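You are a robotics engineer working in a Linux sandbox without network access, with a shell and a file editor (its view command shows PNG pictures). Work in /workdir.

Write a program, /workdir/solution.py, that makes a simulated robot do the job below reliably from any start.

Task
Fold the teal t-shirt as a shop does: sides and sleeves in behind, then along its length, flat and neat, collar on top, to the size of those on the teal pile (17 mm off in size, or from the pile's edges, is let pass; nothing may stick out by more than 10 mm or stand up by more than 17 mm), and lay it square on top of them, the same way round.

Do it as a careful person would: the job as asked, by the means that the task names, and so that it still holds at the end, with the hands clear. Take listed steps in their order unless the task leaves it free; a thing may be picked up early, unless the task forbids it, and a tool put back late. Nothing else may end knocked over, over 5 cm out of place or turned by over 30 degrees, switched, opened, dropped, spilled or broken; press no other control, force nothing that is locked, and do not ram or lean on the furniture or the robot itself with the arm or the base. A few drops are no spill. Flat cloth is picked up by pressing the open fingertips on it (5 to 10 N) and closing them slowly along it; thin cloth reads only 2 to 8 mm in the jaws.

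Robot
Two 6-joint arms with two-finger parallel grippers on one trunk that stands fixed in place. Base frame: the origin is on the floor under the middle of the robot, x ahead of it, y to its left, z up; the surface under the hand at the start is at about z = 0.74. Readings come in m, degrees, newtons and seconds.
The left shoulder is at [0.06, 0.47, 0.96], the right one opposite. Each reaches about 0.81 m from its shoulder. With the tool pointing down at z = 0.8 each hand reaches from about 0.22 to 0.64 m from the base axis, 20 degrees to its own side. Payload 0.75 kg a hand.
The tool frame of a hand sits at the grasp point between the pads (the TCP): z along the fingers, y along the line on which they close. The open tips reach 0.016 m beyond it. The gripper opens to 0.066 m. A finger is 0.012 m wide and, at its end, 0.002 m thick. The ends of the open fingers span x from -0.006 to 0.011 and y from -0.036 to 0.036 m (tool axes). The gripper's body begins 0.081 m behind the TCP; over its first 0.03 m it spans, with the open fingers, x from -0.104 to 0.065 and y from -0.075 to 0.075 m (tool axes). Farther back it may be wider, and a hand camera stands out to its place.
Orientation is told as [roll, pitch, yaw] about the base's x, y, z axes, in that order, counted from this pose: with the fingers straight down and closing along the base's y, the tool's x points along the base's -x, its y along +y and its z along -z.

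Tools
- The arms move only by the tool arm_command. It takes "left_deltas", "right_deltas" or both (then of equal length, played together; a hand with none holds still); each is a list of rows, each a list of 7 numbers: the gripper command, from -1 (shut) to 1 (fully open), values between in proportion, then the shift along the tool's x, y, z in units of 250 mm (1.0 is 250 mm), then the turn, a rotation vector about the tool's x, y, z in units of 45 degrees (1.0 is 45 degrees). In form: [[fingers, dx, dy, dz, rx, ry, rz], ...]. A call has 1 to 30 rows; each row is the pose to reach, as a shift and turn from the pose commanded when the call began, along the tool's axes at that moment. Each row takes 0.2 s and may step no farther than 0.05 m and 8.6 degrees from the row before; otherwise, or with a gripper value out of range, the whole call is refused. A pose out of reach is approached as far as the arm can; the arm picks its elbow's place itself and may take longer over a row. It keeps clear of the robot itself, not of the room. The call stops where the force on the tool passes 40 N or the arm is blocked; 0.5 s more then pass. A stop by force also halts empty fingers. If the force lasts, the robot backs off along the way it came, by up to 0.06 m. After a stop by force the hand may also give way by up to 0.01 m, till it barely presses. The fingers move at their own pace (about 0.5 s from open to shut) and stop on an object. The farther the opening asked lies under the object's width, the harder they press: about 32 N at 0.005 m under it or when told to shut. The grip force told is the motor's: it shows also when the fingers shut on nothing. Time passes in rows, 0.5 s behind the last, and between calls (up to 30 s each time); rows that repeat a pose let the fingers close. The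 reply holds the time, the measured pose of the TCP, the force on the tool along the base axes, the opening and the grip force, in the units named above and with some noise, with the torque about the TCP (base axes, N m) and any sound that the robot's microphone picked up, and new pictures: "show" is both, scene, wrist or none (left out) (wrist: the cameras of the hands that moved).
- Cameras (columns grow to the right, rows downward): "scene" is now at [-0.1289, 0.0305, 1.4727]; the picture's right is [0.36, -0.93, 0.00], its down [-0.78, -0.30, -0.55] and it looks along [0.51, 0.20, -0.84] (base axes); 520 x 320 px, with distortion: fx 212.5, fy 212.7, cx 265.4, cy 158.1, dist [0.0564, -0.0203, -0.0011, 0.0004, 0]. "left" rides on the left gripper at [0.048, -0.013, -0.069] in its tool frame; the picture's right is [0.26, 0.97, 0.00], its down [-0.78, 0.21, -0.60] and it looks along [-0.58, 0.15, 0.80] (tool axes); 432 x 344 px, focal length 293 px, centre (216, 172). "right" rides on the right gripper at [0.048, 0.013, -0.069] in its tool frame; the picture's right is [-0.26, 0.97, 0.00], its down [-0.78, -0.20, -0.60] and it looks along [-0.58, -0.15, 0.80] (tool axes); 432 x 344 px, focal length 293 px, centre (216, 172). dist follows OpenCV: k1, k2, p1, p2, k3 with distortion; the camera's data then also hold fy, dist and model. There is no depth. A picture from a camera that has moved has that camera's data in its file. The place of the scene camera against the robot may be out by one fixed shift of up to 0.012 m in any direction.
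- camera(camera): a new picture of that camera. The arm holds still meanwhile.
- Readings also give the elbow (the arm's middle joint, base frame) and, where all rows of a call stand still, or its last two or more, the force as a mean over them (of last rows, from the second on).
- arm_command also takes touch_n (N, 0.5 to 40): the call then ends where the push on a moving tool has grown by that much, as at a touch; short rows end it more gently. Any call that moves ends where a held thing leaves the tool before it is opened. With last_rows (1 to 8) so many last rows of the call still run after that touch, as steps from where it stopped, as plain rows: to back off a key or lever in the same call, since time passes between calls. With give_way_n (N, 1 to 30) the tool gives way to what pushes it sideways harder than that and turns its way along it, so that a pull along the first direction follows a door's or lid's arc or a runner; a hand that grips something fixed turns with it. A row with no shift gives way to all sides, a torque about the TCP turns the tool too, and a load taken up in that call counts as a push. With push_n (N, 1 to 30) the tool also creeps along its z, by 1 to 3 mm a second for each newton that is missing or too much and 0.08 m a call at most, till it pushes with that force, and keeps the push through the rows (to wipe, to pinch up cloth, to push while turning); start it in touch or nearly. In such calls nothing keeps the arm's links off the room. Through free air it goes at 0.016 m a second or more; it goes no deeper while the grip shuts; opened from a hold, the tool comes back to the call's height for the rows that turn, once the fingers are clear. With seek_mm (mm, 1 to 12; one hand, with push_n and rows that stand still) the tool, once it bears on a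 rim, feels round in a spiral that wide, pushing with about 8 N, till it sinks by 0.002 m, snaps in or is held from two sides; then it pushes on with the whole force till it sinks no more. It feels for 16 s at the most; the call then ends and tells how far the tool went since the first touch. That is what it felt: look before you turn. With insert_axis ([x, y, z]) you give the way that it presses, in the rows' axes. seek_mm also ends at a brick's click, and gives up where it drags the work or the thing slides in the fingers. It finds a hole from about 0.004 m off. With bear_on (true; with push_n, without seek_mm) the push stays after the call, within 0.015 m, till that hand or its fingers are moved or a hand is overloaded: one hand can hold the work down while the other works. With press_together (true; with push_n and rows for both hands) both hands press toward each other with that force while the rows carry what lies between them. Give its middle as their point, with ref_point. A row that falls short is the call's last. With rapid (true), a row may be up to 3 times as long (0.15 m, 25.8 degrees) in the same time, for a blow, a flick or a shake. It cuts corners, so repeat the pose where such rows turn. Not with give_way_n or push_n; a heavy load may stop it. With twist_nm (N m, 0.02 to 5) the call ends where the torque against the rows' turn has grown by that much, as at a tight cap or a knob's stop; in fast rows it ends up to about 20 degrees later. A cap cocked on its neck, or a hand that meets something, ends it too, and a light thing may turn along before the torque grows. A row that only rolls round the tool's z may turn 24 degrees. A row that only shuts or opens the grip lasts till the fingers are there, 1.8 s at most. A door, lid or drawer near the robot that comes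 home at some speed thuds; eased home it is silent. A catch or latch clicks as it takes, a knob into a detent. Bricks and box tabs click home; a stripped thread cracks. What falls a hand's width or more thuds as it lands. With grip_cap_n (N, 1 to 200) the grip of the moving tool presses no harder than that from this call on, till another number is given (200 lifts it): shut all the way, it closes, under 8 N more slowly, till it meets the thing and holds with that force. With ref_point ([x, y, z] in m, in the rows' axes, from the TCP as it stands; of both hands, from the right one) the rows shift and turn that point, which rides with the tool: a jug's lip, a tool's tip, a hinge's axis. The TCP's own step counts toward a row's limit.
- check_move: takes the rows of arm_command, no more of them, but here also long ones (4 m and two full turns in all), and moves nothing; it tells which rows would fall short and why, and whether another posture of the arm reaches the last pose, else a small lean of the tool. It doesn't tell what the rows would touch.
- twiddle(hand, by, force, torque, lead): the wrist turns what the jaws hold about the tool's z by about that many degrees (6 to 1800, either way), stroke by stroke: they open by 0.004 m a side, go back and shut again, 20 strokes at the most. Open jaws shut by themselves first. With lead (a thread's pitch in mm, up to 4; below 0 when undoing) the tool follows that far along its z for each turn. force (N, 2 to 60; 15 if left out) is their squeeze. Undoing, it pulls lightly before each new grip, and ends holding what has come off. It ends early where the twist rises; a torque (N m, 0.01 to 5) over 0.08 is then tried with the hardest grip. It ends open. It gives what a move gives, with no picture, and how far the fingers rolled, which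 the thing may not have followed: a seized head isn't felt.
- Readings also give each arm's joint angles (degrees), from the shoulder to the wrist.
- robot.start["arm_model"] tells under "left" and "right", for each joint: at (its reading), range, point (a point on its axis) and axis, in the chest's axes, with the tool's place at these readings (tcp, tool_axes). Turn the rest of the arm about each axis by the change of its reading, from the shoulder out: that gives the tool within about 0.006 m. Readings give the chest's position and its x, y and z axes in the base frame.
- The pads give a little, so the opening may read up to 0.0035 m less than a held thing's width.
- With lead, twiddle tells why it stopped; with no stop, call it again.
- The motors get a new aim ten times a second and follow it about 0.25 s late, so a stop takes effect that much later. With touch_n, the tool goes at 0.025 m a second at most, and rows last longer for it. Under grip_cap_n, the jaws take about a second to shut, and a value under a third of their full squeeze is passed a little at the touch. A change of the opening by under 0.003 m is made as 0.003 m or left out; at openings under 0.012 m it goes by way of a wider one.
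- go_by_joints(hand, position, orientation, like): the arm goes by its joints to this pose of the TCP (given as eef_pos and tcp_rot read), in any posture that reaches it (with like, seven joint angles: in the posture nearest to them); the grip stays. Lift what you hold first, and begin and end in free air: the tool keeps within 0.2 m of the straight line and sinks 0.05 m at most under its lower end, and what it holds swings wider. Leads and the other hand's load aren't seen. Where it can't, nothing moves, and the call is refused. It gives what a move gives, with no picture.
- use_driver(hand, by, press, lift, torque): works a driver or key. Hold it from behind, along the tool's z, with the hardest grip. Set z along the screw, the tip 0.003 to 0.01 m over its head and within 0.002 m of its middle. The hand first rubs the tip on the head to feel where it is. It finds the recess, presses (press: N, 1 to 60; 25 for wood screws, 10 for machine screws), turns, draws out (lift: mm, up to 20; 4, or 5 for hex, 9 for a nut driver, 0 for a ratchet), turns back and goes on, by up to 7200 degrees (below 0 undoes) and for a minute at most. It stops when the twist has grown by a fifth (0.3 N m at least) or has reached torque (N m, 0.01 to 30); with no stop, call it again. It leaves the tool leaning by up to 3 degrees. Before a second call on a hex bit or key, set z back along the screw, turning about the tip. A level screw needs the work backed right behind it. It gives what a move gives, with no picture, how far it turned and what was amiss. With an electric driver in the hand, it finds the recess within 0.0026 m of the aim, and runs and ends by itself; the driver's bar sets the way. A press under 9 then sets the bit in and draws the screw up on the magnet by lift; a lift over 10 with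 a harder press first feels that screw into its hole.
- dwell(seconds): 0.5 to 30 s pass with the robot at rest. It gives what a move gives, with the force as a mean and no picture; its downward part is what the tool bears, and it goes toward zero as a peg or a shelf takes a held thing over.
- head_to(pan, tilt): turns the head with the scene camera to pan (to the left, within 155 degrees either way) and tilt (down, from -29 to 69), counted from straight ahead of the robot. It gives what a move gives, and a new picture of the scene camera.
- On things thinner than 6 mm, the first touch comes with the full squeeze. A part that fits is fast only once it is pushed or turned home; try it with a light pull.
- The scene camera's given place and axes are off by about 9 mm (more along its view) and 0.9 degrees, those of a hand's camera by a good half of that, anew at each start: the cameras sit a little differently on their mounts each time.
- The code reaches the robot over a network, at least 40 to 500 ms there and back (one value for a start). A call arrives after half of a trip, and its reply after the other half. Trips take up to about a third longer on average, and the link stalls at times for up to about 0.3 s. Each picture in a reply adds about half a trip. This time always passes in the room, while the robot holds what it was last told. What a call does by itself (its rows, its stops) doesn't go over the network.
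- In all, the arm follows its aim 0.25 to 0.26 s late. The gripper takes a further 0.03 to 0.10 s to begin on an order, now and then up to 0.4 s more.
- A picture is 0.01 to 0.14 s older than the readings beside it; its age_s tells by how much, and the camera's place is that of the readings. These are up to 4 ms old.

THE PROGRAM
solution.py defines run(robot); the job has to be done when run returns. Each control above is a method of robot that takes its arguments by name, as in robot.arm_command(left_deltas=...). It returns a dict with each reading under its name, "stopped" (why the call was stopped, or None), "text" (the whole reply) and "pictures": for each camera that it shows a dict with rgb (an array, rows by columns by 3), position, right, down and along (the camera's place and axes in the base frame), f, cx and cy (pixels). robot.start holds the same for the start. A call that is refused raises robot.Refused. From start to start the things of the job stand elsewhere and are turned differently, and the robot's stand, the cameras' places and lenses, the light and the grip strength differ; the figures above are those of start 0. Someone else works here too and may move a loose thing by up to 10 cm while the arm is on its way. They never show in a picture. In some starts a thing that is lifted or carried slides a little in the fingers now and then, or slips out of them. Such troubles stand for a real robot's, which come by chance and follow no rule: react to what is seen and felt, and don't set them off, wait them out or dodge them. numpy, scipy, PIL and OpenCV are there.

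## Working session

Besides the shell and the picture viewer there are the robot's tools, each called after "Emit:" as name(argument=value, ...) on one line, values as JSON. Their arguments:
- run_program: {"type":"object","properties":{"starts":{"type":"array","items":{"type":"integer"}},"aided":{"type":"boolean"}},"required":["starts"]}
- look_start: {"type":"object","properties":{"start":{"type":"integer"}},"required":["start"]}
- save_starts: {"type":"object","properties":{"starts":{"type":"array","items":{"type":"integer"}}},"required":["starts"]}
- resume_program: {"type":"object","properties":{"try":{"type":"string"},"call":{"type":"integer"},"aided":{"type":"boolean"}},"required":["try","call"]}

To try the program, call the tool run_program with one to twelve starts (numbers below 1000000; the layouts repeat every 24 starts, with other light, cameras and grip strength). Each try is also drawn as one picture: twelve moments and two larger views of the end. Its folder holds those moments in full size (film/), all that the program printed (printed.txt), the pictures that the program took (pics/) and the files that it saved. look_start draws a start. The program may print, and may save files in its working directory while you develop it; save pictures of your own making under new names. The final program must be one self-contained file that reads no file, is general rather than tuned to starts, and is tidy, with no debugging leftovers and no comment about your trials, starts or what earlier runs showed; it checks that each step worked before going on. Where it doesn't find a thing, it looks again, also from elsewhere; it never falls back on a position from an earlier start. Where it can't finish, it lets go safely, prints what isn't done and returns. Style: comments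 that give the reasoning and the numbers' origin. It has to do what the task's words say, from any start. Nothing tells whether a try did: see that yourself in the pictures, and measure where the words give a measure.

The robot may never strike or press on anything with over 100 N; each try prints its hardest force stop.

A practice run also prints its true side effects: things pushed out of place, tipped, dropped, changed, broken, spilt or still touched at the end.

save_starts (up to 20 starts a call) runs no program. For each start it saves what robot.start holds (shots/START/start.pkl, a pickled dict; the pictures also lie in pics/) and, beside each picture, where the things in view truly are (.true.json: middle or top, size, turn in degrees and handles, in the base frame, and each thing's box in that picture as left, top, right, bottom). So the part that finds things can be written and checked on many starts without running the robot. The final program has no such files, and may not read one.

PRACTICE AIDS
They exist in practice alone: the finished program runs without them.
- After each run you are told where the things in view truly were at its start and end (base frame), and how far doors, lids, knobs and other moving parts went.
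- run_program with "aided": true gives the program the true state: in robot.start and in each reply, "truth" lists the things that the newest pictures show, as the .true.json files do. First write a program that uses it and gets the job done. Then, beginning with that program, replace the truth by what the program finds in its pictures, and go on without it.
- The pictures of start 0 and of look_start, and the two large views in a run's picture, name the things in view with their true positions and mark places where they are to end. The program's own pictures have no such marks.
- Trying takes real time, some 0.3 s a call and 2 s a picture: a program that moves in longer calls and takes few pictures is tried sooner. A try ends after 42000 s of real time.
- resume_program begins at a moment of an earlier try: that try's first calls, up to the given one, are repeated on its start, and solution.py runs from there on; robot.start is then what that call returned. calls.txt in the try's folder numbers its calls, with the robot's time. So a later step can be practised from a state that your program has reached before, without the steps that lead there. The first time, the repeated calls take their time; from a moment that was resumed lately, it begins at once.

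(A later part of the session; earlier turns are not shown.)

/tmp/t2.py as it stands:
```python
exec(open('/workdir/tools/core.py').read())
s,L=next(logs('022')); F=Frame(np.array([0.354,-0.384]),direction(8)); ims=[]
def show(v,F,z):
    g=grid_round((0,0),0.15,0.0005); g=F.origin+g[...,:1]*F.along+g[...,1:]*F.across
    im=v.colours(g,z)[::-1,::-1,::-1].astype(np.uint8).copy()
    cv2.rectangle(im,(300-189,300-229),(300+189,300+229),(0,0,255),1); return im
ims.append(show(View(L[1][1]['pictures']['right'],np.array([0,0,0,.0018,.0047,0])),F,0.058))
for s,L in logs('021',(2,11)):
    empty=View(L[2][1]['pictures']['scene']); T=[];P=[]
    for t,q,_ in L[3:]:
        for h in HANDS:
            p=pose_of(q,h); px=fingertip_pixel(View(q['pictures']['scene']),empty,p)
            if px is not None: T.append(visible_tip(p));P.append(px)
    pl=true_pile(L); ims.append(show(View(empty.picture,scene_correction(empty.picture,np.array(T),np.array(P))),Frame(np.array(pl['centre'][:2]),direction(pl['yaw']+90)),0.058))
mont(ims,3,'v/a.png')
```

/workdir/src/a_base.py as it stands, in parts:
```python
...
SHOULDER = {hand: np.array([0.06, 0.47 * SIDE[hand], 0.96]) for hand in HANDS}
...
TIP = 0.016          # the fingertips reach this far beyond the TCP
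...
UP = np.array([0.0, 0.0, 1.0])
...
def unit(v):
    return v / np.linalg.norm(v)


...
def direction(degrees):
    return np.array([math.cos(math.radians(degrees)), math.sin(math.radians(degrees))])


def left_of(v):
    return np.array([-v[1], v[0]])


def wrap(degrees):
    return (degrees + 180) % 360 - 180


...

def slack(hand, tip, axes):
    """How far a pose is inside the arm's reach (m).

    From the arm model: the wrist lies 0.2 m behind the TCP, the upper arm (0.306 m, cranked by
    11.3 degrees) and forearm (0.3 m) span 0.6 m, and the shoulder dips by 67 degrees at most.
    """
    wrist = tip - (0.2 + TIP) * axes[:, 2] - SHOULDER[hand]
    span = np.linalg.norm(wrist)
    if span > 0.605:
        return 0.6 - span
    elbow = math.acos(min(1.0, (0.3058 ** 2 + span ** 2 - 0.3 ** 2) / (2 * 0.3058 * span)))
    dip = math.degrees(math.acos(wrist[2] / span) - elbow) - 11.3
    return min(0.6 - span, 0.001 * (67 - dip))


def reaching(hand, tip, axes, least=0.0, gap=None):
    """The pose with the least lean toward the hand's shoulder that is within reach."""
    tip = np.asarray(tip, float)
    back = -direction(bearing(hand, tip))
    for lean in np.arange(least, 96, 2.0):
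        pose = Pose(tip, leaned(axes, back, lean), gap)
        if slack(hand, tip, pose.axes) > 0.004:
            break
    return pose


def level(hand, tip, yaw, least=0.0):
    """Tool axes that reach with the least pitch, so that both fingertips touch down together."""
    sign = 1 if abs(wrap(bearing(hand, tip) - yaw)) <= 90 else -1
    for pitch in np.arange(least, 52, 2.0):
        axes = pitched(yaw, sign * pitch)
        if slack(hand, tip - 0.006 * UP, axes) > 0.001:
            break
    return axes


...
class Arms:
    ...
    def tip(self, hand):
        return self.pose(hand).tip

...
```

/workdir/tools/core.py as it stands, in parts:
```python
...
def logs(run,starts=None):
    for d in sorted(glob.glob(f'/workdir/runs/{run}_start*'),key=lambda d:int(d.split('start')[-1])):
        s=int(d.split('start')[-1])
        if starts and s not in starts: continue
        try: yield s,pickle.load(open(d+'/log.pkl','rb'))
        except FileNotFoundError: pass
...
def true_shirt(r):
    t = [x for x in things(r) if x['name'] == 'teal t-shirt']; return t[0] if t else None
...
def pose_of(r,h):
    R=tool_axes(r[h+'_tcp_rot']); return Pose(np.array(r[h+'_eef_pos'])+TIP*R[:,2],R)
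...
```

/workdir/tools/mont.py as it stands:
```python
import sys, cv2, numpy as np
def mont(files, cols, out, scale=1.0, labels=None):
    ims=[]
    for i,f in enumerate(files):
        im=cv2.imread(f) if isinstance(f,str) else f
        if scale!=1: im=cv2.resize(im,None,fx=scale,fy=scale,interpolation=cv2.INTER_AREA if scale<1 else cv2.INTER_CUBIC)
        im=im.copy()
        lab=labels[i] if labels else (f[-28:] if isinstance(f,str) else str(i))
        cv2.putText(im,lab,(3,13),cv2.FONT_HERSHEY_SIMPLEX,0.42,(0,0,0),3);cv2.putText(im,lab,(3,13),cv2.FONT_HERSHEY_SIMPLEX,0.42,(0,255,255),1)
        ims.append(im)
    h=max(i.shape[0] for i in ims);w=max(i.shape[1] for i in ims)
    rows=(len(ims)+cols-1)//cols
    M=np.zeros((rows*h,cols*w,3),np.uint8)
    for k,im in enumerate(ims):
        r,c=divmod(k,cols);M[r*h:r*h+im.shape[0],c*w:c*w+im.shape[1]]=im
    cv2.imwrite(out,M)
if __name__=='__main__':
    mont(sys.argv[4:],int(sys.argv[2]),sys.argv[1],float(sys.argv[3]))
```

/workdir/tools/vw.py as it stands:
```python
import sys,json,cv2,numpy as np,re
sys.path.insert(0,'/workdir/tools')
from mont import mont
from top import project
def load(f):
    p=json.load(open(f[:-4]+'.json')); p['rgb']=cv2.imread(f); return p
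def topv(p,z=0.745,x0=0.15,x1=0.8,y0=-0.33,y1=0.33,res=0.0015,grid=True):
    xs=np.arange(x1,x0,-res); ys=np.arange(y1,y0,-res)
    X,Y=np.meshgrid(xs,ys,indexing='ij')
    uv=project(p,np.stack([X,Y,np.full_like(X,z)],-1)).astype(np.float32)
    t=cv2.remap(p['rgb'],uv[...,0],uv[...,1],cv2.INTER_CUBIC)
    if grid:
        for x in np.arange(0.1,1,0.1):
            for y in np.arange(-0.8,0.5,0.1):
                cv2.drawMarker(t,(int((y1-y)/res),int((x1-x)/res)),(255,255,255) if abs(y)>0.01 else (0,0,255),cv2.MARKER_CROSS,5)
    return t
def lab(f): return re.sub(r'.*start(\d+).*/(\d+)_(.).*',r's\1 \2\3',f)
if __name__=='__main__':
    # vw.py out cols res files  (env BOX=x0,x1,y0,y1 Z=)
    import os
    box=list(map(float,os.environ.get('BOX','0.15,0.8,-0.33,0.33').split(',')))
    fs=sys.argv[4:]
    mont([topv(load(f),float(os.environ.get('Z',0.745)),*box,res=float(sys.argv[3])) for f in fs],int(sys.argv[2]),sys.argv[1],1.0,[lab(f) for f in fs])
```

```bash
cd /workdir && cat src/z_dev.py exp/f1.py tools/core.py tools/pics.py tools/pinches.py
```

```text
# ======================= development harness (not part of the final program)
import inspect, pickle, time, os
LOGF = open('log.txt', 'w')
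def say(*a): print(*[np.round(x, 4).tolist() if isinstance(x, np.ndarray) else x for x in a], file=LOGF, flush=True)
def things(r):
    t = r.get('truth'); return (t['things'] if isinstance(t, dict) else t) or []
def true_shirt(r):
    t = [x for x in things(r) if x['name'] == 'teal t-shirt']; return t[0] if t else None
def variant(batch):
    for k in range(100):
        try: os.close(os.open(f'/tmp/variant_{batch}_{k}', os.O_CREAT | os.O_EXCL)); return k
        except FileExistsError: pass
class Tap:
    def __init__(s, robot):
        s.r = robot; s.start = robot.start; s.Refused = robot.Refused; s.t0 = time.time(); s.log = [('start', dict(robot.start), None)]; s.notes = []
    def __getattr__(s, name):
        def call(**kw):
            f = inspect.currentframe().f_back; names = []; arms = None
            while f and f.f_code.co_name not in ('run', 'core_run'):
                if f.f_code.co_name == 'move': arms = f.f_locals.get('self'); rows = f.f_locals['rows']; last = f.f_locals['last']
                elif not f.f_code.co_name.startswith(('<', 'wrapped')): names.append(f.f_code.co_name)
                f = f.f_back
            r = getattr(s.r, name)(**kw)
            hs = [h for h in HANDS if h + '_deltas' in kw]
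            tag = '.'.join(names[::-1]) + ('!' if 'push_n' in kw else '') + ' ' + ('both' if len(hs) == 2 else hs[0] if hs else name)
            s.log.append((tag, dict(r), {h: tuple(rows[h][last]) for h in hs} if arms else None))
            say(f"[{len(s.log)-1}] {tag} t={r.get('time_s')} real={time.time()-s.t0:.0f}", r.get('stopped') or '', [l for l in r['text'].split('\n') if 'reach' in l or 'sound' in l] or '')
            for h in hs:
                R = tool_axes(r[h + '_tcp_rot']); tip = np.array(r[h + '_eef_pos']) + TIP * R[:, 2]
                m = min(slack(h, p.tip, p.axes) for p in rows[h][1:])
                say('    ', h, 'tip', tip, r[h + '_tcp_rot'], 'err', np.round(1000 * (tip - rows[h][last].tip)).astype(int), 'F', r[h + '_contact_force'], 'gap', r[h + '_finger_gap'], f'!!slack {m:.3f}' if m < -0.002 else '')
            t = true_shirt(r)
            if t: say('     shirt', t['own_corners'], t['neck'], t['top_z'])
            return r
        return call
    def save(s): pickle.dump(s.log, open('log.pkl', 'wb'))
P=dict(deep=0.006,out=12,roll=4,open=0.04,back=0.0,short=0.0,lean=0,sweep=0.03); P['raise']=0.18
def job(robot):
    k=variant('f1')
    if k%2: P.update(out=28,back=0.055,lean=24); P['raise']=0.24
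    if (k//2)%2: P.update(open=0.03,deep=0.008)
    say('variant',k,P)
    j=Job(robot); robot.job=j
    j.calibrate(); j.find_pile()
    pickle.dump((j.correction,tuple(j.pile)),open('state.pkl','wb'))
    j.spread(); j.lay_crosswise(); j.fold_near_side(); j.fold_far_side(); j.turn_strip(); j.fold_length()
    inspect_package(j)
def inspect_package(j):
    f,l,w=j.rectangle(np.array([1.,0]),0.07); say('PACK',f.origin,heading(f.along),l,w)
    for eye,at,yaw in ((over(f.at(-0.05,-0.03),0.33),over(f.origin,0.02),heading(f.along)+60),(over(f.at(-0.02,-0.24),0.09),over(f.at(0,-0.05),0.02),None)):
        d=at-eye; yaw=heading(d) if yaw is None else yaw
        R=pitched(yaw,90-math.degrees(math.atan2(-d[2],d[:2]@direction(yaw)))-26)
        st={'right':Pose(eye-R@np.array([0.048,0.013,-0.069-TIP]),R,OPEN)}
        j.arms.move(st,st,show='wrist')
def _spy(name):
    f=getattr(Job,name)
    def wrapped(self,*a,**k):
        r=f(self,*a,**k); say('  >',name,*[x for x in a if isinstance(x,str)],*([a[1].place] if name=='corner_close_up' else []),'->',r); return r
    setattr(Job,name,wrapped)
for n in ('corner_close_up','rectangle'): _spy(n)
def run(robot):
    t=Tap(robot)
    try: job(t)
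    except Trouble as e: say('TROUBLE',e); print('TROUBLE',e)
    finally: t.save()
import glob,pickle,numpy as np,cv2,sys
sys.path.insert(0,'/workdir/tools')
from mont import mont
for f in sorted(glob.glob('/workdir/src/[a-y]_*.py')): exec(compile(open(f).read(),f,'exec'))
def logs(run,starts=None):
    for d in sorted(glob.glob(f'/workdir/runs/{run}_start*'),key=lambda d:int(d.split('start')[-1])):
        s=int(d.split('start')[-1])
        if starts and s not in starts: continue
        try: yield s,pickle.load(open(d+'/log.pkl','rb'))
        except FileNotFoundError: pass
def things(r):
    t = r.get('truth'); return (t['things'] if isinstance(t, dict) else t) or []
def true_shirt(r):
    t = [x for x in things(r) if x['name'] == 'teal t-shirt']; return t[0] if t else None
def true_pile(L):
    for _,r,_ in L:
        for x in things(r):
            if x['name'].startswith('folded') and x['centre'][2]>0.785: return x
def pose_of(r,h):
    R=tool_axes(r[h+'_tcp_rot']); return Pose(np.array(r[h+'_eef_pos'])+TIP*R[:,2],R)
np.set_printoptions(precision=4,suppress=True,linewidth=200)
# pics.py out cols scale run cam tagregex[:k] [starts]   -> montage of pictures in log.pkl; cam 'top' = rectified scene
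import sys,pickle,re,glob,os,cv2,numpy as np
sys.path.insert(0,'/workdir/tools')
from mont import mont
from vw import topv
out,cols,scale,run=sys.argv[1],int(sys.argv[2]),float(sys.argv[3]),sys.argv[4]
specs=sys.argv[5].split(',')
ds=sorted(glob.glob(f'/workdir/runs/{run}_start*'),key=lambda d:int(d.split('start')[-1]))
if len(sys.argv)>6: ds=[f'/workdir/runs/{run}_start{s}' for s in sys.argv[6].split(',')]
box=list(map(float,os.environ.get('BOX','0.18,0.72,-0.29,0.29').split(',')))
crop=os.environ.get('CROP')
ims=[];labs=[]
for d in ds:
    try: L=pickle.load(open(d+'/log.pkl','rb'))
    except Exception as e: continue
    v=open(d+'/log.txt').readline().split()[1:2]
    for sp in specs:
        cam,tag,*k=sp.split(':')
        c={'top':'scene','s':'scene','l':'left','r':'right','tl':'left','tr':'right'}[cam]
        hits=[(t,r['pictures'][c]) for t,r,_ in L if re.search(tag,t) and c in (r.get('pictures') or {})]
        if k:
            try: hits=[hits[int(k[0])]]
            except IndexError: hits=[]
        if not hits and len(specs)>1 and ims: ims.append(np.zeros_like(ims[-1])); labs.append('')
        for t,p in hits:
            p=dict(p); p['rgb']=np.ascontiguousarray(p['rgb'][...,::-1])
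            if cam[0]=='t': im=topv(p,float(os.environ.get('Z',0.745)),*box,res=0.002/scale)
            else:
                im=p['rgb']
                if crop: x0,y0,x1,y1=map(int,crop.split(',')); im=im[y0:y1,x0:x1]
                im=cv2.resize(im,None,fx=scale,fy=scale,interpolation=cv2.INTER_AREA if scale<1 else cv2.INTER_CUBIC)
            ims.append(im); labs.append(f"s{d.split('start')[-1]} v{''.join(v)} {t}")
mont(ims,cols,out,1.0,labs)
import sys
exec(open('/workdir/tools/core.py').read())
for s,L in logs(sys.argv[1]):
    out=[]; last=None
    for i,(t,r,c) in enumerate(L):
        if '.pinch!' in t:
            st=t.split('.')[-2]
            if st!=last: out.append('| '+st[:9]); last=st
            out.append(''.join(f"{h[0].upper()}{r[h+'_finger_gap']*1000:.1f}" for h in c))
    print(s,' '.join(out),'| end',L[-1][0].split('.',1)[-1])
```

```bash
cd /workdir && ls exp runs | head -150 | tr '\n' ' ' && echo && cat exp/t2.py && grep -n "def turn" -A28 exp/e9.py
```

```text
exp: c1.py c2.py e1.py e2.py e3.py e4.py e5.py e6.py e7.py e8.py e9.py f1.py lib0.py lib1.py lib2.py t1.py t2.py t3.py  runs: 002_start1 003_start0 004_start0 004_start1 004_start2 004_start3 004_start5 004_start6 005_start0 005_start1 005_start2 005_start3 005_start5 005_start6 005_start7 005_start8 006_start0 006_start1 006_start2 006_start9 007_start0 007_start1 007_start10 007_start11 007_start2 007_start3 007_start4 007_start5 007_start6 007_start7 007_start8 007_start9 008_start0 008_start1 008_start10 008_start11 008_start2 008_start3 008_start4 008_start5 008_start6 008_start7 008_start8 008_start9 009_start0 009_start1 009_start10 009_start11 009_start2 009_start3 009_start4 009_start5 009_start6 009_start7 009_start8 009_start9 010_start0 010_start1 010_start10 010_start11 010_start2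 010_start3 010_start4 010_start5 010_start6 010_start7 010_start8 010_start9 011_start0 011_start1 011_start10 011_start11 011_start2 011_start3 011_start4 011_start5 011_start6 011_start7 011_start8 011_start9 012_start2 013_start2 014_start2 015_start2 016_start2 017_start2 018_start2 019_start2 020_start2 021_start0 021_start1 021_start11 021_start14 021_start2 021_start3 021_start4 021_start5 021_start7 021_start8 022_start11 023_start0 023_start1 023_start11 023_start14 023_start2 023_start3 023_start4 023_start5 023_start6 023_start7 023_start8 023_start9 
START=2; BATCH='t2'
def quad(b): return np.array(shirt(b.last)['corners'])[:,:2]
def pack(b,A):
    c=quad(b); m=c.mean(0); U=np.array([-A[1],A[0]])
    q={(np.sign((p-m)@A),np.sign((p-m)@U)):p for p in c}
    a=unit(q[1,1]+q[1,-1]-q[-1,1]-q[-1,-1])
    return m,a,np.array([-a[1],a[0]]),q
def ang(v): return math.degrees(math.atan2(v[1],v[0]))
#        pre-position   grip          closing  H    steer
TESTS=[((0.26,0.0),  (-0.098,0.0),   180,   0.90, 0),
       ((0.0,0.225), (-0.01,-0.085), -90,   0.90, 0),
       ((0.25,0.15), (-0.095,-0.085),-140,  0.91, 0)]
def job(b,robot):
    v=variant(); say('variant',v); pre,grip,cl,H,steer=TESTS[v]
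    px,py,pyaw=PILES[START]; pc=np.array([px,py]); pa=math.radians(pyaw+90); A=np.array([math.cos(pa),math.sin(pa)]); U=np.array([-A[1],A[0]])
    def tell():
        c=np.array(shirt(b.last)['corners']); say('  TELL',[(x['centre'],x.get('yaw')) for x in things(b.last) if x['name'].startswith('fold') and x['centre'][2]>0.78],np.round(1000*np.c_[(c[:,:2]-pc)@A,(c[:,:2]-pc)@U,c[:,2]-0.802]).astype(int).tolist(),shirt(b.last)['top_z'])
    c,a,u,q=pack(b,np.array([1.,0])); h='right'
    c1=pc+A*pre[0]+U*pre[1]; mid=pc+A*max(pre[0],0)+U*0.3
    def press(p,s,z):
        yaw=ang(a)+(ang(A)-ang(a))*s+35
        return {h:W(P3(p,z),level(h,p,yaw),1)}
    b.path(seq(press(c,0,0.85),press(c,0,0.765)),step=0.048,turn=8.4,tag='p_down')
    b.path(seq(*[press(c,0,0.765)]*4,*[press(c+(mid-c)*s,s,0.765) for s in (0.33,0.66,1)],press(c1,1,0.765)),step=0.035,turn=8.4,push_n=4,tag='slide')
    b.path({h:[(b.pos(h)+0.09*Z,None),([0.33,-0.2,0.95],ori(45,10))]},step=0.048,turn=8.4,tag='up')
    b.head(-35,47)
    c,a,u,q=pack(b,A); tell()
    g=c+a*grip[0]+u*grip[1]; D=a*math.cos(math.radians(cl))+u*math.sin(math.radians(cl))
    yaw=ang(D)+90
    yaw=(yaw-azim(h,g)+90)%180-90+azim(h,g)
    R=level(h,g,yaw)
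    if not spinch(b,{h:g},{h:R},{h:D},0.045,above=0.09): return
    p0=tip_of(b,h); end=pc+A*((p0[:2]-c)@a)+U*((p0[:2]-c)@u); dy=ang(A)-ang(a); e=unit(end-p0[:2]); L=np.linalg.norm(end-p0[:2]); n=np.array([-e[1],e[0]])
    def at(s,z,o=0): return pose(h,P3(p0[:2]+e*s+n*o,z),yaw+dy*s/L)
    b.path({h:[at(0.0,0.79),at(0.01,0.84),at(0.05,H,steer/2),at(L-0.13,H,steer)]},step=0.025,turn=8.4,tag='climb',show='both'); tell()
    b.path({h:[at(L-0.07,H,steer)]},step=0.025,turn=8.4,tag='climb',show='both'); tell()
    b.path({h:[at(L-0.025,0.86),at(L-0.008,0.825)]},step=0.02,turn=8.4,tag='climb',show='both'); tell()
    b.path({h:let_go(*b.cmd[h],g=0.035)+[(P3(end,0.98),None,None),([0.33,-0.2,1.0],ori(45,10),1)]},step=0.048,turn=8.4,tag='off',show='scene')
    b.path({h:[(P3(pc-0.12*A,1.08),ori(ang(A),-8),1)]},step=0.048,turn=8.4,tag='v2',show='wrist'); tell()
```

```bash
cd /workdir && python3 -c "
import pickle,json
s=pickle.load(open('shots/0/start.pkl','rb'))
print(json.dumps(s['arm_model'],default=lambda x:x.tolist() if hasattr(x,'tolist') else str(x))[:3000])
"; cat runs/023_start3/log.txt | cut -c1-170 | sed -n 1,400p | grep '^\[' 
```

```text
{"left": {"at": [39.73, 4.21, 0.0, 87.62, -0.01, 89.41, 39.59], "range": [[-175.0, 175.0], [-104.0, 70.0], [0.0, 0.0], [2.0, 178.0], [-175.0, 175.0], [-105.0, 126.0], [-175.0, 175.0]], "point": [[0.06, 0.47, -0.048], [0.06, 0.47, 0.0], [0.06, 0.47, 0.0], [0.1226, 0.418, 0.2948], [0.2763, 0.2902, 0.2884], [0.3532, 0.2263, 0.2852], [0.3515, 0.2278, 0.1805]], "axis": [[0.0, 0.0, -1.0], [0.6391, 0.7691, 0.0], [0.0, 0.0, 0.0], [0.6391, 0.7691, 0.0], [-0.7687, 0.6388, 0.0319], [0.6391, 0.7691, 0.0002], [0.0165, -0.0139, 0.9998]], "slides": [false, false, false, false, false, false, false], "tcp": [0.35, 0.2291, 0.0855], "tool_axes": [[-0.9999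, 0.0016, 0.0157], [0.0018, 0.9999, 0.0139], [-0.0157, 0.0139, -0.9998]]}, "right": {"at": [60.81, 17.86, 0.0, 66.95, 0.01, 96.39, 60.43], "range": [[-175.0, 175.0], [-104.0, 70.0], [0.0, 0.0], [2.0, 178.0], [-175.0, 175.0], [-105.0, 126.0], [-175.0, 175.0]], "point": [[0.06, -0.47, -0.0481], [0.06, -0.47, 0.0], [0.06, -0.47, 0.0], [0.1325, -0.3402, 0.2673], [0.2297, -0.1663, 0.2854], [0.2782, -0.0794, 0.2944], [0.2772, -0.0813, 0.1897]], "axis": [[0.0, 0.0, 1.0], [-0.873, 0.4877, 0.0], [0.0, 0.0, 0.0], [-0.873, 0.4877, 0.0], [0.4857, 0.8694, 0.0904], [-0.873, 0.4877, 0.0002], [-0.0104, -0.0182, -0.9998]], "slides": [false, false, false, false, false, false, false], "tcp": [0.2762, -0.083, 0.0947], "tool_axes": [[-0.9999, -0.0057, 0.0097], [-0.0059, 0.9998, -0.0182], [-0.0096, -0.0182, -0.9998]]}}
[1] job.calibrate.stand_back both t=2.3 real=2  
[2] job.calibrate head_to t=3.6 real=4  
[3] job.calibrate both t=6.5 real=7  
[4] job.calibrate both t=8.7 real=10  
[5] job.calibrate both t=10.9 real=13  
[6] job.calibrate both t=13.2 real=16  
[7] job.calibrate both t=15.8 real=19  
[8] job.calibrate.stand_back both t=19.0 real=22  
[9] job.spread.pinch both t=22.6 real=26  
[10] job.spread.pinch both t=24.3 real=44  
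[11] job.spread.pinch both t=25.2 real=66  
[12] job.spread.pinch! both t=33.5 real=308  
[13] job.spread.carry both t=36.8 real=397  
[14] job.spread.carry both t=39.0 real=450  
[15] job.spread.carry both t=43.0 real=535  
[16] job.spread.let_go.stand_back both t=47.0 real=581  
[17] job.lay_crosswise.pinch both t=51.4 real=585  
[18] job.lay_crosswise.pinch both t=53.1 real=591  
[19] job.lay_crosswise.pinch both t=54.1 real=600  
[20] job.lay_crosswise.pinch! both t=57.5 real=673  
[21] job.lay_crosswise.carry both t=62.5 real=805  
[22] job.lay_crosswise.carry both t=64.5 real=854  
[23] job.lay_crosswise.carry both t=68.0 real=947  
[24] job.fold_near_side.carry both t=71.2 real=1038  
[25] job.fold_near_side.let_go.stand_back both t=76.3 real=1111  
[26] job.fold_far_side.pinch both t=80.3 real=1115  
[27] job.fold_far_side.pinch both t=81.5 real=1119  
[28] job.fold_far_side.pinch both t=82.5 real=1131  
[29] job.fold_far_side.pinch! both t=86.5 real=1240  
[30] job.fold_far_side.carry both t=90.5 real=1358  
[31] job.fold_far_side.let_go.stand_back both t=95.9 real=1415  
[32] job.turn_strip.slide right t=99.8 real=1418  
[33] job.turn_strip.slide! right t=104.6 real=1487  
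[34] job.turn_strip.slide.stand_back right t=108.6 real=1516  
[35] job.fold_length.pinch both t=112.9 real=1521  ['right hand out of reach, approached as far as the arm can: row 16 (row 16: joint 6 at its end (1 is at the shoulder);
[36] job.fold_length.pinch both t=114.6 real=1522  ['right hand out of reach, approached as far as the arm can: row 1 (row 1: joint 6 at its end (1 is at the shoulder); s
[37] job.fold_length.pinch both t=116.0 real=1524  ['right hand out of reach, approached as far as the arm can: row 1 (row 1: joint 6 at its end (1 is at the shoulder); s
[38] job.fold_length.pinch! both t=117.3 real=1528  ['right hand out of reach, approached as far as the arm can: row 1 (row 1: joint 6 at its end (1 is at the shoulder); 
[39] job.fold_length.pinch both t=119.1 real=1541  
[40] job.fold_length.pinch both t=120.6 real=1543  ['right hand out of reach, approached as far as the arm can: row 1 (row 1: joint 6 at its end (1 is at the shoulder); s
[41] job.fold_length.pinch both t=121.8 real=1544  ['right hand out of reach, approached as far as the arm can: row 1 (row 1: joint 6 at its end (1 is at the shoulder); s
[42] job.fold_length.pinch both t=122.8 real=1545  ['right hand out of reach, approached as far as the arm can: row 1 (row 1: joint 6 at its end (1 is at the shoulder); s
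[43] job.fold_length.pinch! both t=124.0 real=1550  ['right hand out of reach, approached as far as the arm can: row 1 (row 1: joint 6 at its end (1 is at the shoulder); 
[44] job.fold_length.pinch both t=125.3 real=1562  
[45] job.fold_length.pinch both t=126.8 real=1571  ['right hand out of reach, approached as far as the arm can: row 1 (row 1: joint 6 at its end (1 is at the shoulder); s
[46] job.fold_length.pinch both t=128.5 real=1573  ['right hand out of reach, approached as far as the arm can: row 1 (row 1: joint 6 at its end (1 is at the shoulder); s
[47] job.fold_length.pinch both t=129.7 real=1574  ['right hand out of reach, approached as far as the arm can: row 1 (row 1: joint 6 at its end (1 is at the shoulder); s
[48] job.fold_length.pinch! both t=130.9 real=1582  ['right hand out of reach, approached as far as the arm can: row 1 (row 1: joint 6 at its end (1 is at the shoulder); 
[49] job.fold_length.pinch both t=132.2 real=1599  
[50] job.fold_length.pinch both t=133.7 real=1610  ['right hand out of reach, approached as far as the arm can: row 1 (row 1: joint 6 at its end (1 is at the shoulder); s
[51] job.fold_length.pinch both t=135.4 real=1611  ['right hand out of reach, approached as far as the arm can: row 1 (row 1: joint 6 at its end (1 is at the shoulder); s
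[52] job.fold_length.pinch both t=136.4 real=1613  ['right hand out of reach, approached as far as the arm can: row 1 (row 1: joint 6 at its end (1 is at the shoulder); s
[53] job.fold_length.pinch! both t=137.6 real=1615  ['right hand out of reach, approached as far as the arm can: row 1 (row 1: joint 6 at its end (1 is at the shoulder); 
[54] job.fold_length.pinch both t=139.5 real=1623  
```

```bash
cd /workdir && BOX=0.18,0.70,-0.32,0.30 python3 tools/pics.py v/a.png 6 0.85 023 'top:lay_crosswise.carry:-1,top:fold_near_side.let_go:-1' && python3 -c "
from PIL import Image; print(Image.open('/workdir/v/a.png').size)"
```

```text
(1584, 884)
```

View /workdir/v/a.png

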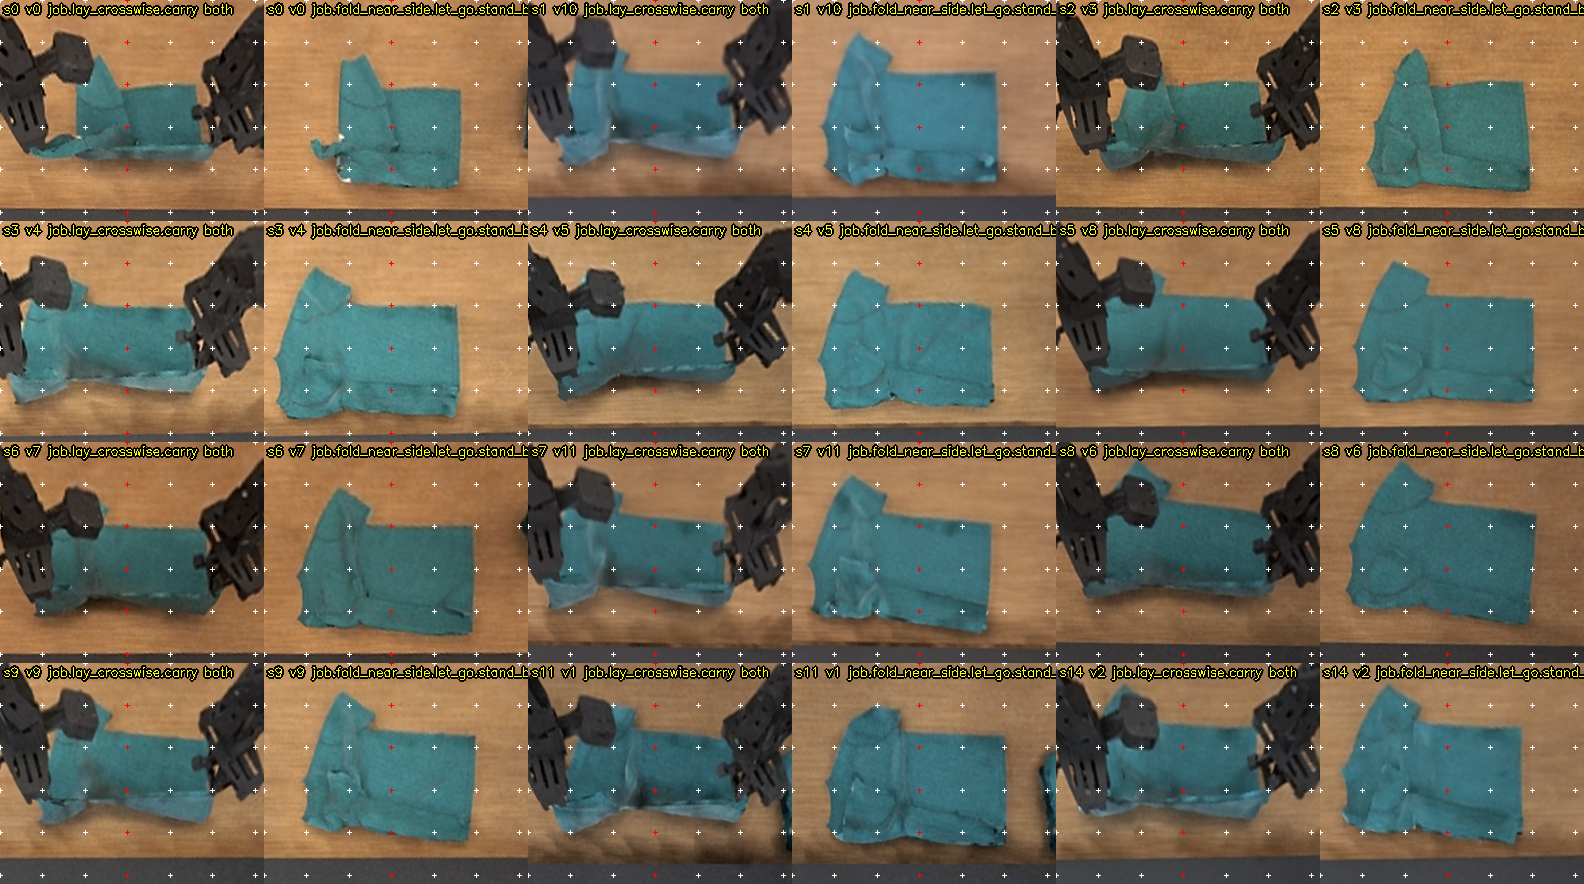

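```bash
cd /workdir && cat > /tmp/q1.py <<'E'
exec(open('/workdir/tools/core.py').read())
for s,L in logs('023'):
    idx=[i for i,(t,r,c) in enumerate(L) if 'lay_crosswise.pinch!' in t]
    i0=[i for i,(t,r,c) in enumerate(L) if 'spread.let_go' in t][-1]
    T=true_shirt(L[i0][1]); oc=np.array(T['own_corners'])[:,:2]
    r=L[idx[-1]][1]; tl,tr=pose_of(r,'left').tip[:2],pose_of(r,'right').tip[:2]
    hm=(oc[0]+oc[1])/2; u=unit(oc[0]-oc[1]); a=left_of(u); 
    if a@(hm-np.array(T['neck'][:2]))<0: a=-a
    f=lambda p:np.round(1000*np.array([0.44+(p-hm)@a,abs((p-hm)@u)])).astype(int).tolist()
    i1=[i for i,(t,r,c) in enumerate(L) if 'fold_near_side.let_go' in t][-1]
    T1=true_shirt(L[i1][1]); o1=np.array(T1['own_corners'])[:,:2]
    i2=[i for i,(t,r,c) in enumerate(L) if 'lay_crosswise.carry' in t]
    d=[np.linalg.norm(pose_of(L[i][1],'left').tip-pose_of(L[i][1],'right').tip) for i in i2]
    dz=[(pose_of(L[i][1],'left').tip-pose_of(L[i][1],'right').tip)[2] for i in i2]
    print(s,'L',f(tl),'R',f(tr),'cuffs',f(oc[2]),f(oc[3]),'neck',f(np.array(T['neck'][:2])),'d0 %.3f'%np.linalg.norm(tl-tr),np.round(d,3),np.round(dz,3),'gap',r['left_finger_gap'],r['right_finger_gap'],'len %.3f'%(T1['neck'][1]-o1[:2,1].mean()))
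E
python3 /tmp/q1.py; BOX=0.18,0.80,-0.25,0.40 python3 tools/pics.py v/a.png 6 0.8 023 'top:spread.let_go:-1'
```

```text
0 L [149, 246] R [437, 142] cuffs [150, 234] [268, 214] neck [305, 39] d0 0.306 [0.321 0.312 0.327] [0.092 0.076 0.065] gap 0.0081 0.0073 len 0.135
1 L [154, 236] R [437, 145] cuffs [157, 248] [239, 191] neck [293, 44] d0 0.298 [0.325 0.318 0.33 ] [0.089 0.075 0.065] gap 0.0035 0.0032 len 0.383
2 L [179, 250] R [439, 162] cuffs [184, 263] [194, 180] neck [294, 49] d0 0.274 [0.316 0.308 0.324] [0.09  0.07  0.067] gap 0.003 0.0029 len 0.347
3 L [170, 264] R [429, 147] cuffs [174, 256] [238, 162] neck [300, 36] d0 0.285 [0.328 0.32  0.328] [0.095 0.075 0.066] gap 0.003 0.003 len 0.404
4 L [189, 242] R [440, 139] cuffs [185, 243] [237, 182] neck [307, 33] d0 0.271 [0.322 0.32  0.328] [0.091 0.072 0.065] gap 0.0029 0.0025 len 0.393
5 L [167, 262] R [434, 145] cuffs [174, 250] [243, 184] neck [300, 35] d0 0.292 [0.333 0.325 0.333] [0.098 0.07  0.067] gap 0.0023 0.0029 len 0.410
6 L [159, 253] R [429, 153] cuffs [174, 250] [212, 181] neck [301, 34] d0 0.289 [0.318 0.319 0.328] [0.091 0.073 0.066] gap 0.0028 0.0028 len 0.390
7 L [150, 252] R [448, 126] cuffs [148, 235] [263, 210] neck [306, 41] d0 0.323 [0.326 0.321 0.332] [0.096 0.075 0.069] gap 0.005 0.0032 len 0.399
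8 L [183, 266] R [438, 142] cuffs [200, 256] [240, 189] neck [322, 31] d0 0.284 [0.331 0.328 0.334] [0.093 0.074 0.064] gap 0.0021 0.003 len 0.419
9 L [147, 246] R [441, 144] cuffs [151, 238] [247, 177] neck [303, 40] d0 0.312 [0.324 0.317 0.331] [0.087 0.065 0.063] gap 0.0062 0.0028 len 0.380
11 L [181, 277] R [430, 139] cuffs [166, 251] [154, 189] neck [271, 22] d0 0.284 [0.328 0.323 0.33 ] [0.096 0.081 0.066] gap 0.0016 0.0029 len 0.398
14 L [152, 223] R [448, 139] cuffs [164, 251] [177, 191] neck [286, 30] d0 0.307 [0.33  0.332 0.332] [0.094 0.075 0.069] gap 0.0026 0.002 len 0.397
```

View /workdir/v/a.png

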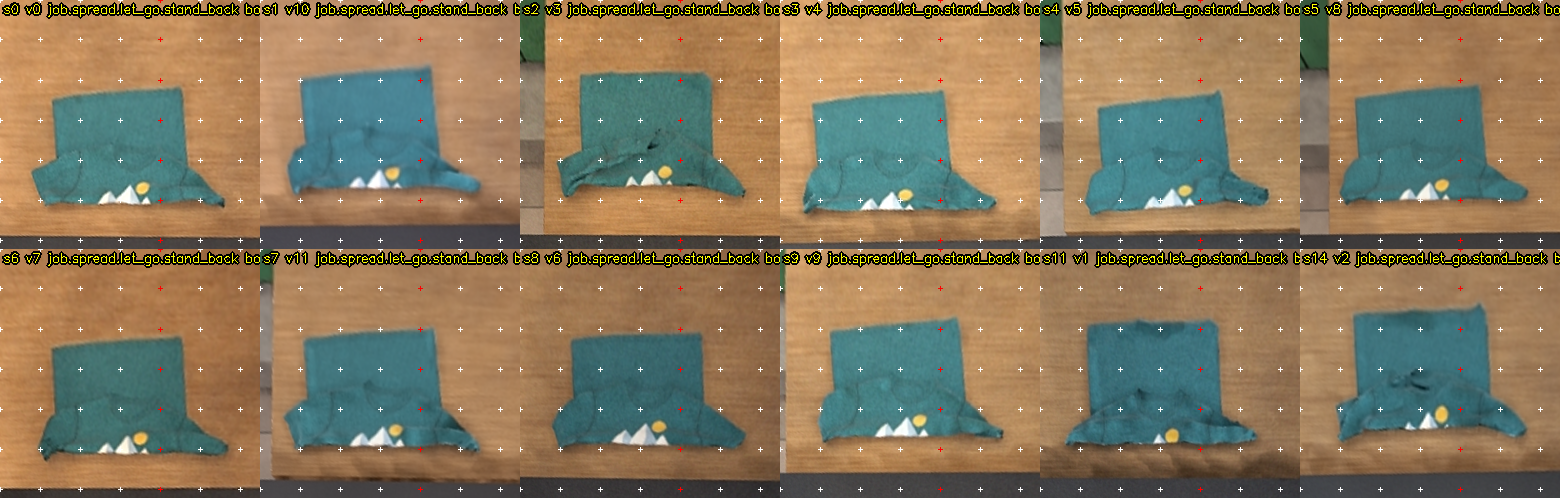

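```bash
cd /workdir && grep -n -i "turn\b\|rot\|T_\|'t_" exp/e9.py | head -20; sed -n '/# *turn/,$p' exp/e9.py | head -60; tail -32 exp/e9.py
```

```text
7:    if not stage1b(b,robot,0.30,0.08): return
9:    if abs(np.linalg.norm(oc[0]-oc[1])-0.32)>0.03: return
15:    if not spinch(b,P,R,N,via=via): return
17:    def CH(x,hC,dx=0.0,dh=0.083,lo=0): return {'left':pose('left',[x,yC,0.74+hC],-75,lo),'right':pose('right',[x+dx,yH,0.74+hC-dh],-60,lo)}
19:    b.path(seq({'left':W(tl+0.06*Z,b.rot('left')),'right':W(tr+0.05*Z,b.rot('right'))},
21:               CH(0.46,0.40,0.03,lo=25),CH(0.50,0.52,lo=45)),step=0.045,turn=8.4,tag='hang',show='scene')
22:    if shake: b.path(seq(*[CH(0.50,h,lo=55) for h in (0.57,0.47,0.57,0.47,0.52)]),step=0.149,turn=25,rapid=True,tag='shake2',show='scene')
23:    b.path(seq(CH(0.70,0.51,lo=60),CH(0.70,0.47,lo=60)),step=0.04,turn=8.4,tag='out',show='scene')
24:    b.path(seq(CH(0.46,0.33,0.015,0.08,lo=25),CH(0.215,0.19,0.04,0.072)),step=0.04,turn=8.4,tag='drag',show='both')
28:    def S(al,la,z): return P3(O+a*al+u*la,0.74+z)
30:    def pair(c,h_,yl=-90,yr=-80): return {'left':pose('left',S(aC,*c),yl),'right':pose('right',S(aH,*h_),yr)}
32:    b.path(way,step=0.03,turn=8.4,tag='near',show='both')
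33:    b.path({h:let_go(*b.cmd[h],P3(u*0.012,0))+[PARK[h]] for h in HANDS},step=0.048,turn=8.4,tag='rel1',show='scene')
39:    if not spinch(b,P,R,{'left':nC,'right':u}): return
43:    b.path(way,step=0.03,turn=8.4,tag='far',show='both')
44:    b.path({h:let_go(*b.cmd[h],P3(-u*0.012,0))+[PARK[h]] for h in HANDS},step=0.048,turn=8.4,tag='rel2',show='scene')
47:    turn=90; push=(1.5,3,6)[mode]
48:    c0=O+a*0.22; an0=math.degrees(math.atan2(a[1],a[0])); c1=np.array([0.445,0.0]) if turn==90 else np.array([0.42,-0.04]); an1=-90+turn
53:        return out
54:    b.path(seq(press(0,0.85),press(0,0.754)),step=0.048,turn=8.4,tag='p_down')
    R={'left':pose('left',P3(P['left'],0.736),-105,m=0.0)[1],'right':lean(ori(-90),u,2)}
    if not spinch(b,P,R,{'left':nC,'right':u}): return
    d=np.array(shirt(b.last)['neck'])[:2]-n0; say('shift',d); O=O+u*(d@u)
    (aC,lC),(aH,lH)=[((tip_of(b,h)[:2]-O)@a,(tip_of(b,h)[:2]-O)@u) for h in HANDS]; say('grips',aC,lC,aH,lH)
    way=seq(pair((lC-0.04,0.05),(lH,0.006),yr=-90),pair((2*lH-lC-0.01,0.07),(lH-0.01,0.025),yr=-90),pair((2*f-lC+0.05,0.055),(2*f-lH+0.04,0.042),yr=-90),pair((2*f-lC,0.02),(2*f-lH,0.014),yr=-90))
    b.path(way,step=0.03,turn=8.4,tag='far',show='both')
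    b.path({h:let_go(*b.cmd[h],P3(-u*0.012,0))+[PARK[h]] for h in HANDS},step=0.048,turn=8.4,tag='rel2',show='scene')
    look(b,'right',[0.37,-0.12,1.16],[0.37,0.03,0.74],'v2')
    # slide by pressing
    turn=90; push=(1.5,3,6)[mode]
    c0=O+a*0.22; an0=math.degrees(math.atan2(a[1],a[0])); c1=np.array([0.445,0.0]) if turn==90 else np.array([0.42,-0.04]); an1=-90+turn
    def press(s,z):
        c=c0+(c1-c0)*s; an=an0+(an1-an0)*s; e=np.array([math.cos(math.radians(an)),math.sin(math.radians(an))]); out={}
        for h,al in (('left',-0.12),('right',0.11)):
            p=c+e*al; out[h]=pose(h,P3(p,z),an+(0 if h=='left' else 70),16,-1)
        return out
    b.path(seq(press(0,0.85),press(0,0.754)),step=0.048,turn=8.4,tag='p_down')
    b.path(seq(*[press(0,0.754)]*4,*[press(s,0.754) for s in np.linspace(0,1,7)[1:]]),step=0.02,turn=8.4,push_n=push,tag='slide',show='both')
    b.path({h:[(b.pos(h)+0.07*Z,None),PARK[h]] for h in HANDS},step=0.048,turn=8.4,tag='rel3',show='scene')
    neck=np.array(shirt(b.last)['neck'])[:2]; oc=oc_of(b); a=unit((oc[0]+oc[1])/2-neck); u=np.array([-a[1],a[0]]); O=neck-0.012*a; say('frame',O,a)
    yaw=math.degrees(math.atan2(a[1],a[0]))
    P={h:O+a*0.024+u*SG[h]*0.075 for h in HANDS}
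    R={h:lean(ori(yaw+SG[h]*90),u*SG[h],12) for h in HANDS}
    if not spinch(b,P,R,{h:-a for h in HANDS}): return
    def ends(al,z,lo=15): return {h:pose(h,S(al,SG[h]*0.075,z),yaw+SG[h]*90,lo) for h in HANDS}
    back=0.04 if turn==90 else 0.0
    b.path(seq(ends(0.03,0.08),ends(0.03+back,0.18)),step=0.035,turn=8.4,tag='raise',show='scene')
    oc=oc_of(b); hem=((oc[0]+oc[1])/2-O)@a; say('hem',hem)
    b.path(seq(ends(hem-0.24,0.18),ends(hem-0.12,0.09),ends(hem-0.035,0.03)),step=0.035,turn=8.4,tag='length',show='both')
    b.path({h:let_go(*b.cmd[h],P3(a*0.008,0))+[PARK[h]] for h in HANDS},step=0.048,turn=8.4,tag='rel4',show='scene')
    c=np.array(shirt(b.last)['centre'])
    look(b,'right',[c[0]-0.06,c[1]-0.1,1.05],c,'v3')
```

```bash
cd /workdir && BOX=0.18,0.74,-0.30,0.28 python3 tools/pics.py v/a.png 6 0.85 023 'top:fold_far_side.let_go:-1' && cat runs/023_start3/log.txt | sed -n '/^\[26\]/,/^\[32\]/p' | cut -c1-220
```

```text
[26] job.fold_far_side.pinch both t=80.3 real=1115  
     left tip [0.5769, 0.1393, 0.7725] [-3.5, -25.9, -93.4] err [-3, 5, -9] F [-3.3, 1.8, -0.2] gap 0.0659 
     right tip [0.497, -0.1664, 0.7764] [-2.5, -0.6, -90.6] err [-1, -6, -6] F [-0.2, -1.1, 1.1] gap 0.0659 
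     shirt [[0.507, -0.178, 0.742], [0.302, -0.168, 0.761], [0.391, 0.16, 0.754], [0.591, 0.153, 0.743]] [0.347, 0.231, 0.742] 0.772
  > corner_close_up left [0.5949, 0.148] -> [0.5957, 0.144]
  > corner_close_up right [0.5045, -0.1745] -> [0.5051, -0.1786]
[27] job.fold_far_side.pinch both t=81.5 real=1119  
     left tip [0.5814, 0.1344, 0.7529] [-3.0, -26.1, -94.0] err [-2, 5, -11] F [-4.0, 2.0, 1.2] gap 0.04 
     right tip [0.4968, -0.1659, 0.7584] [-2.7, -0.5, -90.7] err [-2, -7, -6] F [-2.6, -1.9, 0.3] gap 0.04 
     shirt [[0.507, -0.178, 0.742], [0.302, -0.168, 0.761], [0.391, 0.16, 0.754], [0.591, 0.153, 0.743]] [0.347, 0.231, 0.742] 0.772
[28] job.fold_far_side.pinch both t=82.5 real=1131  
     left tip [0.582, 0.1341, 0.7421] [-3.1, -26.0, -93.8] err [-1, 5, -9] F [-5.6, 4.1, 2.7] gap 0.0397 
     right tip [0.4974, -0.1651, 0.7444] [-2.7, -0.5, -90.7] err [-3, -7, -7] F [-2.3, -2.4, 0.7] gap 0.04 
     shirt [[0.507, -0.178, 0.742], [0.302, -0.168, 0.761], [0.391, 0.16, 0.754], [0.591, 0.153, 0.741]] [0.347, 0.231, 0.742] 0.772
[29] job.fold_far_side.pinch! both t=86.5 real=1240  
     left tip [0.5851, 0.1283, 0.7426] [-2.3, -26.7, -94.1] err [2, -1, -8] F [-1.4, 1.9, 5.6] gap 0.0027 
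     right tip [0.5007, -0.1594, 0.741] [-1.8, 0.1, -90.8] err [0, -1, -10] F [-0.2, -1.3, 8.0] gap 0.003 
     shirt [[0.502, -0.172, 0.742], [0.32, -0.173, 0.76], [0.405, 0.16, 0.751], [0.588, 0.146, 0.741]] [0.362, 0.231, 0.742] 0.771
[30] job.fold_far_side.carry both t=90.5 real=1358  
     left tip [0.3319, 0.1334, 0.75] [-0.4, 1.0, -91.0] err [-1, 5, -10] F [1.9, -1.8, -0.2] gap 0.003 
     right tip [0.4165, -0.1623, 0.7439] [-0.9, -0.7, -90.7] err [-1, -3, -10] F [2.7, 2.1, 1.9] gap 0.003 
     shirt [[0.418, -0.174, 0.747], [0.319, -0.173, 0.76], [0.369, 0.169, 0.763], [0.333, 0.153, 0.755]] [0.341, 0.235, 0.742] 0.782
[31] job.fold_far_side.let_go.stand_back both t=95.9 real=1415  
     left tip [0.2964, 0.4492, 1.112] [-0.4, -24.1, -20.5] err [-4, -1, -8] F [-0.1, -1.1, -1.3] gap 0.0659 
     right tip [0.2999, -0.4502, 1.1099] [0.4, -24.0, 19.9] err [0, 0, -10] F [0.2, 0.6, -2.5] gap 0.0659 
     shirt [[0.411, -0.176, 0.757], [0.319, -0.173, 0.76], [0.385, 0.17, 0.755], [0.328, 0.142, 0.764]] [0.344, 0.235, 0.742] 0.785
  > rectangle -> (Frame(origin=array([0.361, 0.029]), along=array([ 0., -1.])), np.float64(0.4340000000000004), np.float64(0.1820000000000001))
[32] job.turn_strip.slide right t=99.8 real=1418  
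```

View /workdir/v/a.png

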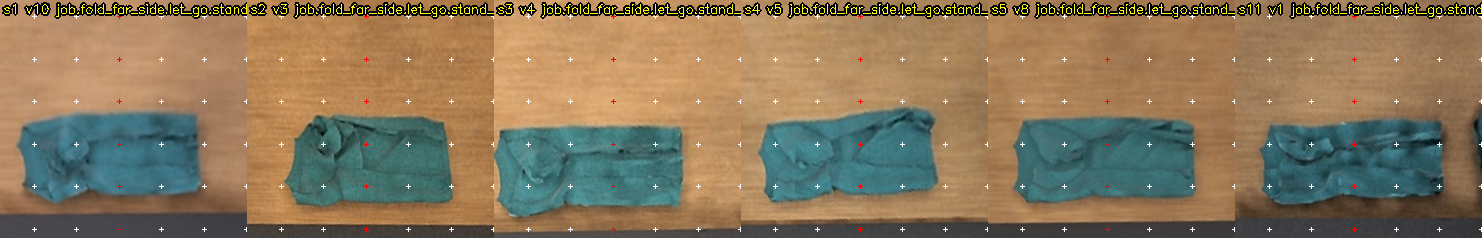

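```bash
cd /workdir && python3 - <<'E'
import re
s=open('src/a_base.py').read()
old=s[s.index('def slack('):s.index('def reaching(')]
new='''def slack(hand, tip, axes):
    """How far a pose is inside the arm's reach (m; a degree at a joint counts as a millimetre).

    From the arm model: the wrist lies 0.2 m behind the TCP, and the upper arm (0.306 m, cranked by
    11.3 degrees) and forearm (0.3 m) span 0.6 m. The shoulder dips by 70 degrees and the wrist
    bends by 126; 3 degrees of each are kept in hand.
    """
    wrist = tip - (0.2 + TIP) * axes[:, 2] - SHOULDER[hand]
    span = np.linalg.norm(wrist)
    if span > 0.605:
        return 0.6 - span
    dip = math.acos(wrist[2] / span) - math.acos(min(1.0, (0.3058 ** 2 + span ** 2 - 0.3 ** 2) / (2 * 0.3058 * span)))
    elbow = 0.3058 * np.append(math.sin(dip) * unit(wrist[:2]), math.cos(dip))
    bend = math.acos(np.clip(unit(wrist - elbow) @ axes[:, 2], -1, 1))
    return min(0.6 - span, 0.001 * (67 + 11.3 - math.degrees(dip)), 0.001 * (123 - math.degrees(bend)))


'''
s=s.replace(old,new)
s=s.replace('''        if slack(hand, tip - 0.006 * UP, axes) > 0.001:''','''        if slack(hand, tip + 0.015 * axes[:, 2], axes) > 0.002:     # pressing aims below the table''')
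open('src/a_base.py','w').write(s)
E
cat > /tmp/q2.py <<'E'
exec(open('/workdir/tools/core.py').read())
import json
for s in range(20):
    try: T=json.load(open(glob.glob(f'/workdir/shots/{s}/**/*scene*.true.json',recursive=True)[0]))
    except Exception as e: print(s,e); continue
    T=T['things'] if isinstance(T,dict) else T
    p=[x for x in T if x['name'].startswith('folded') and x['centre'][2]>0.785]
    others=[(x['name'],np.round(x['centre'][:2],2).tolist()) for x in T if not x['name'].startswith(('folded','teal'))]
    if not p: print(s,'no pile',others); continue
    p=p[0]; c=np.array(p['centre'][:2]); A=direction(p['yaw']+90); U=left_of(A)
    g=c+0.25*A+0.15*U; sh=SHOULDER['right'][:2]
    print(s,c,round(wrap(p['yaw']+90)),'goal',g.round(2),'r_centre %.2f r_press %.2f r_grip %.2f'%(np.linalg.norm(g-sh),np.linalg.norm(g-0.06*A-0.02*U-sh),np.linalg.norm(g-0.095*A-0.085*U-sh)),'end',(c-0.095*A-0.085*U).round(2),others)
E
python3 /tmp/q2.py | cut -c1-250
```

```text
0 [ 0.45  -0.392] -4 goal [ 0.71 -0.26] r_centre 0.68 r_press 0.62 r_grip 0.56 end [ 0.35 -0.47] []
1 no pile []
2 [ 0.357 -0.592] -27 goal [ 0.65 -0.57] r_centre 0.60 r_press 0.53 r_grip 0.48 end [ 0.23 -0.62] []
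3 no pile []
4 [ 0.541 -0.53 ] 12 goal [ 0.75 -0.33] r_centre 0.71 r_press 0.65 r_grip 0.62 end [ 0.47 -0.63] []
5 no pile []
6 [ 0.473 -0.405] 33 goal [ 0.6  -0.14] r_centre 0.63 r_press 0.57 r_grip 0.55 end [ 0.44 -0.53] []
7 [ 0.427 -0.647] -22 goal [ 0.71 -0.6 ] r_centre 0.67 r_press 0.61 r_grip 0.56 end [ 0.31 -0.69] []
8 [ 0.325 -0.515] 20 goal [ 0.51 -0.29] r_centre 0.48 r_press 0.42 r_grip 0.39 end [ 0.26 -0.63] []
9 no pile []
10 [ 0.401 -0.423] -29 goal [ 0.69 -0.41] r_centre 0.63 r_press 0.57 r_grip 0.51 end [ 0.28 -0.45] []
11 [ 0.354 -0.384] 8 goal [ 0.58 -0.2 ] r_centre 0.59 r_press 0.52 r_grip 0.47 end [ 0.27 -0.48] []
12 [ 0.481 -0.469] -12 goal [ 0.76 -0.37] r_centre 0.70 r_press 0.64 r_grip 0.59 end [ 0.37 -0.53] []
13 no pile []
14 [ 0.475 -0.495] -30 goal [ 0.77 -0.49] r_centre 0.71 r_press 0.64 r_grip 0.58 end [ 0.35 -0.52] []
15 no pile []
16 no pile []
17 no pile []
18 [ 0.42  -0.523] 0 goal [ 0.67 -0.37] r_centre 0.62 r_press 0.56 r_grip 0.52 end [ 0.32 -0.61] []
19 [ 0.428 -0.391] 17 goal [ 0.62 -0.17] r_centre 0.64 r_press 0.57 r_grip 0.53 end [ 0.36 -0.5 ] []
```

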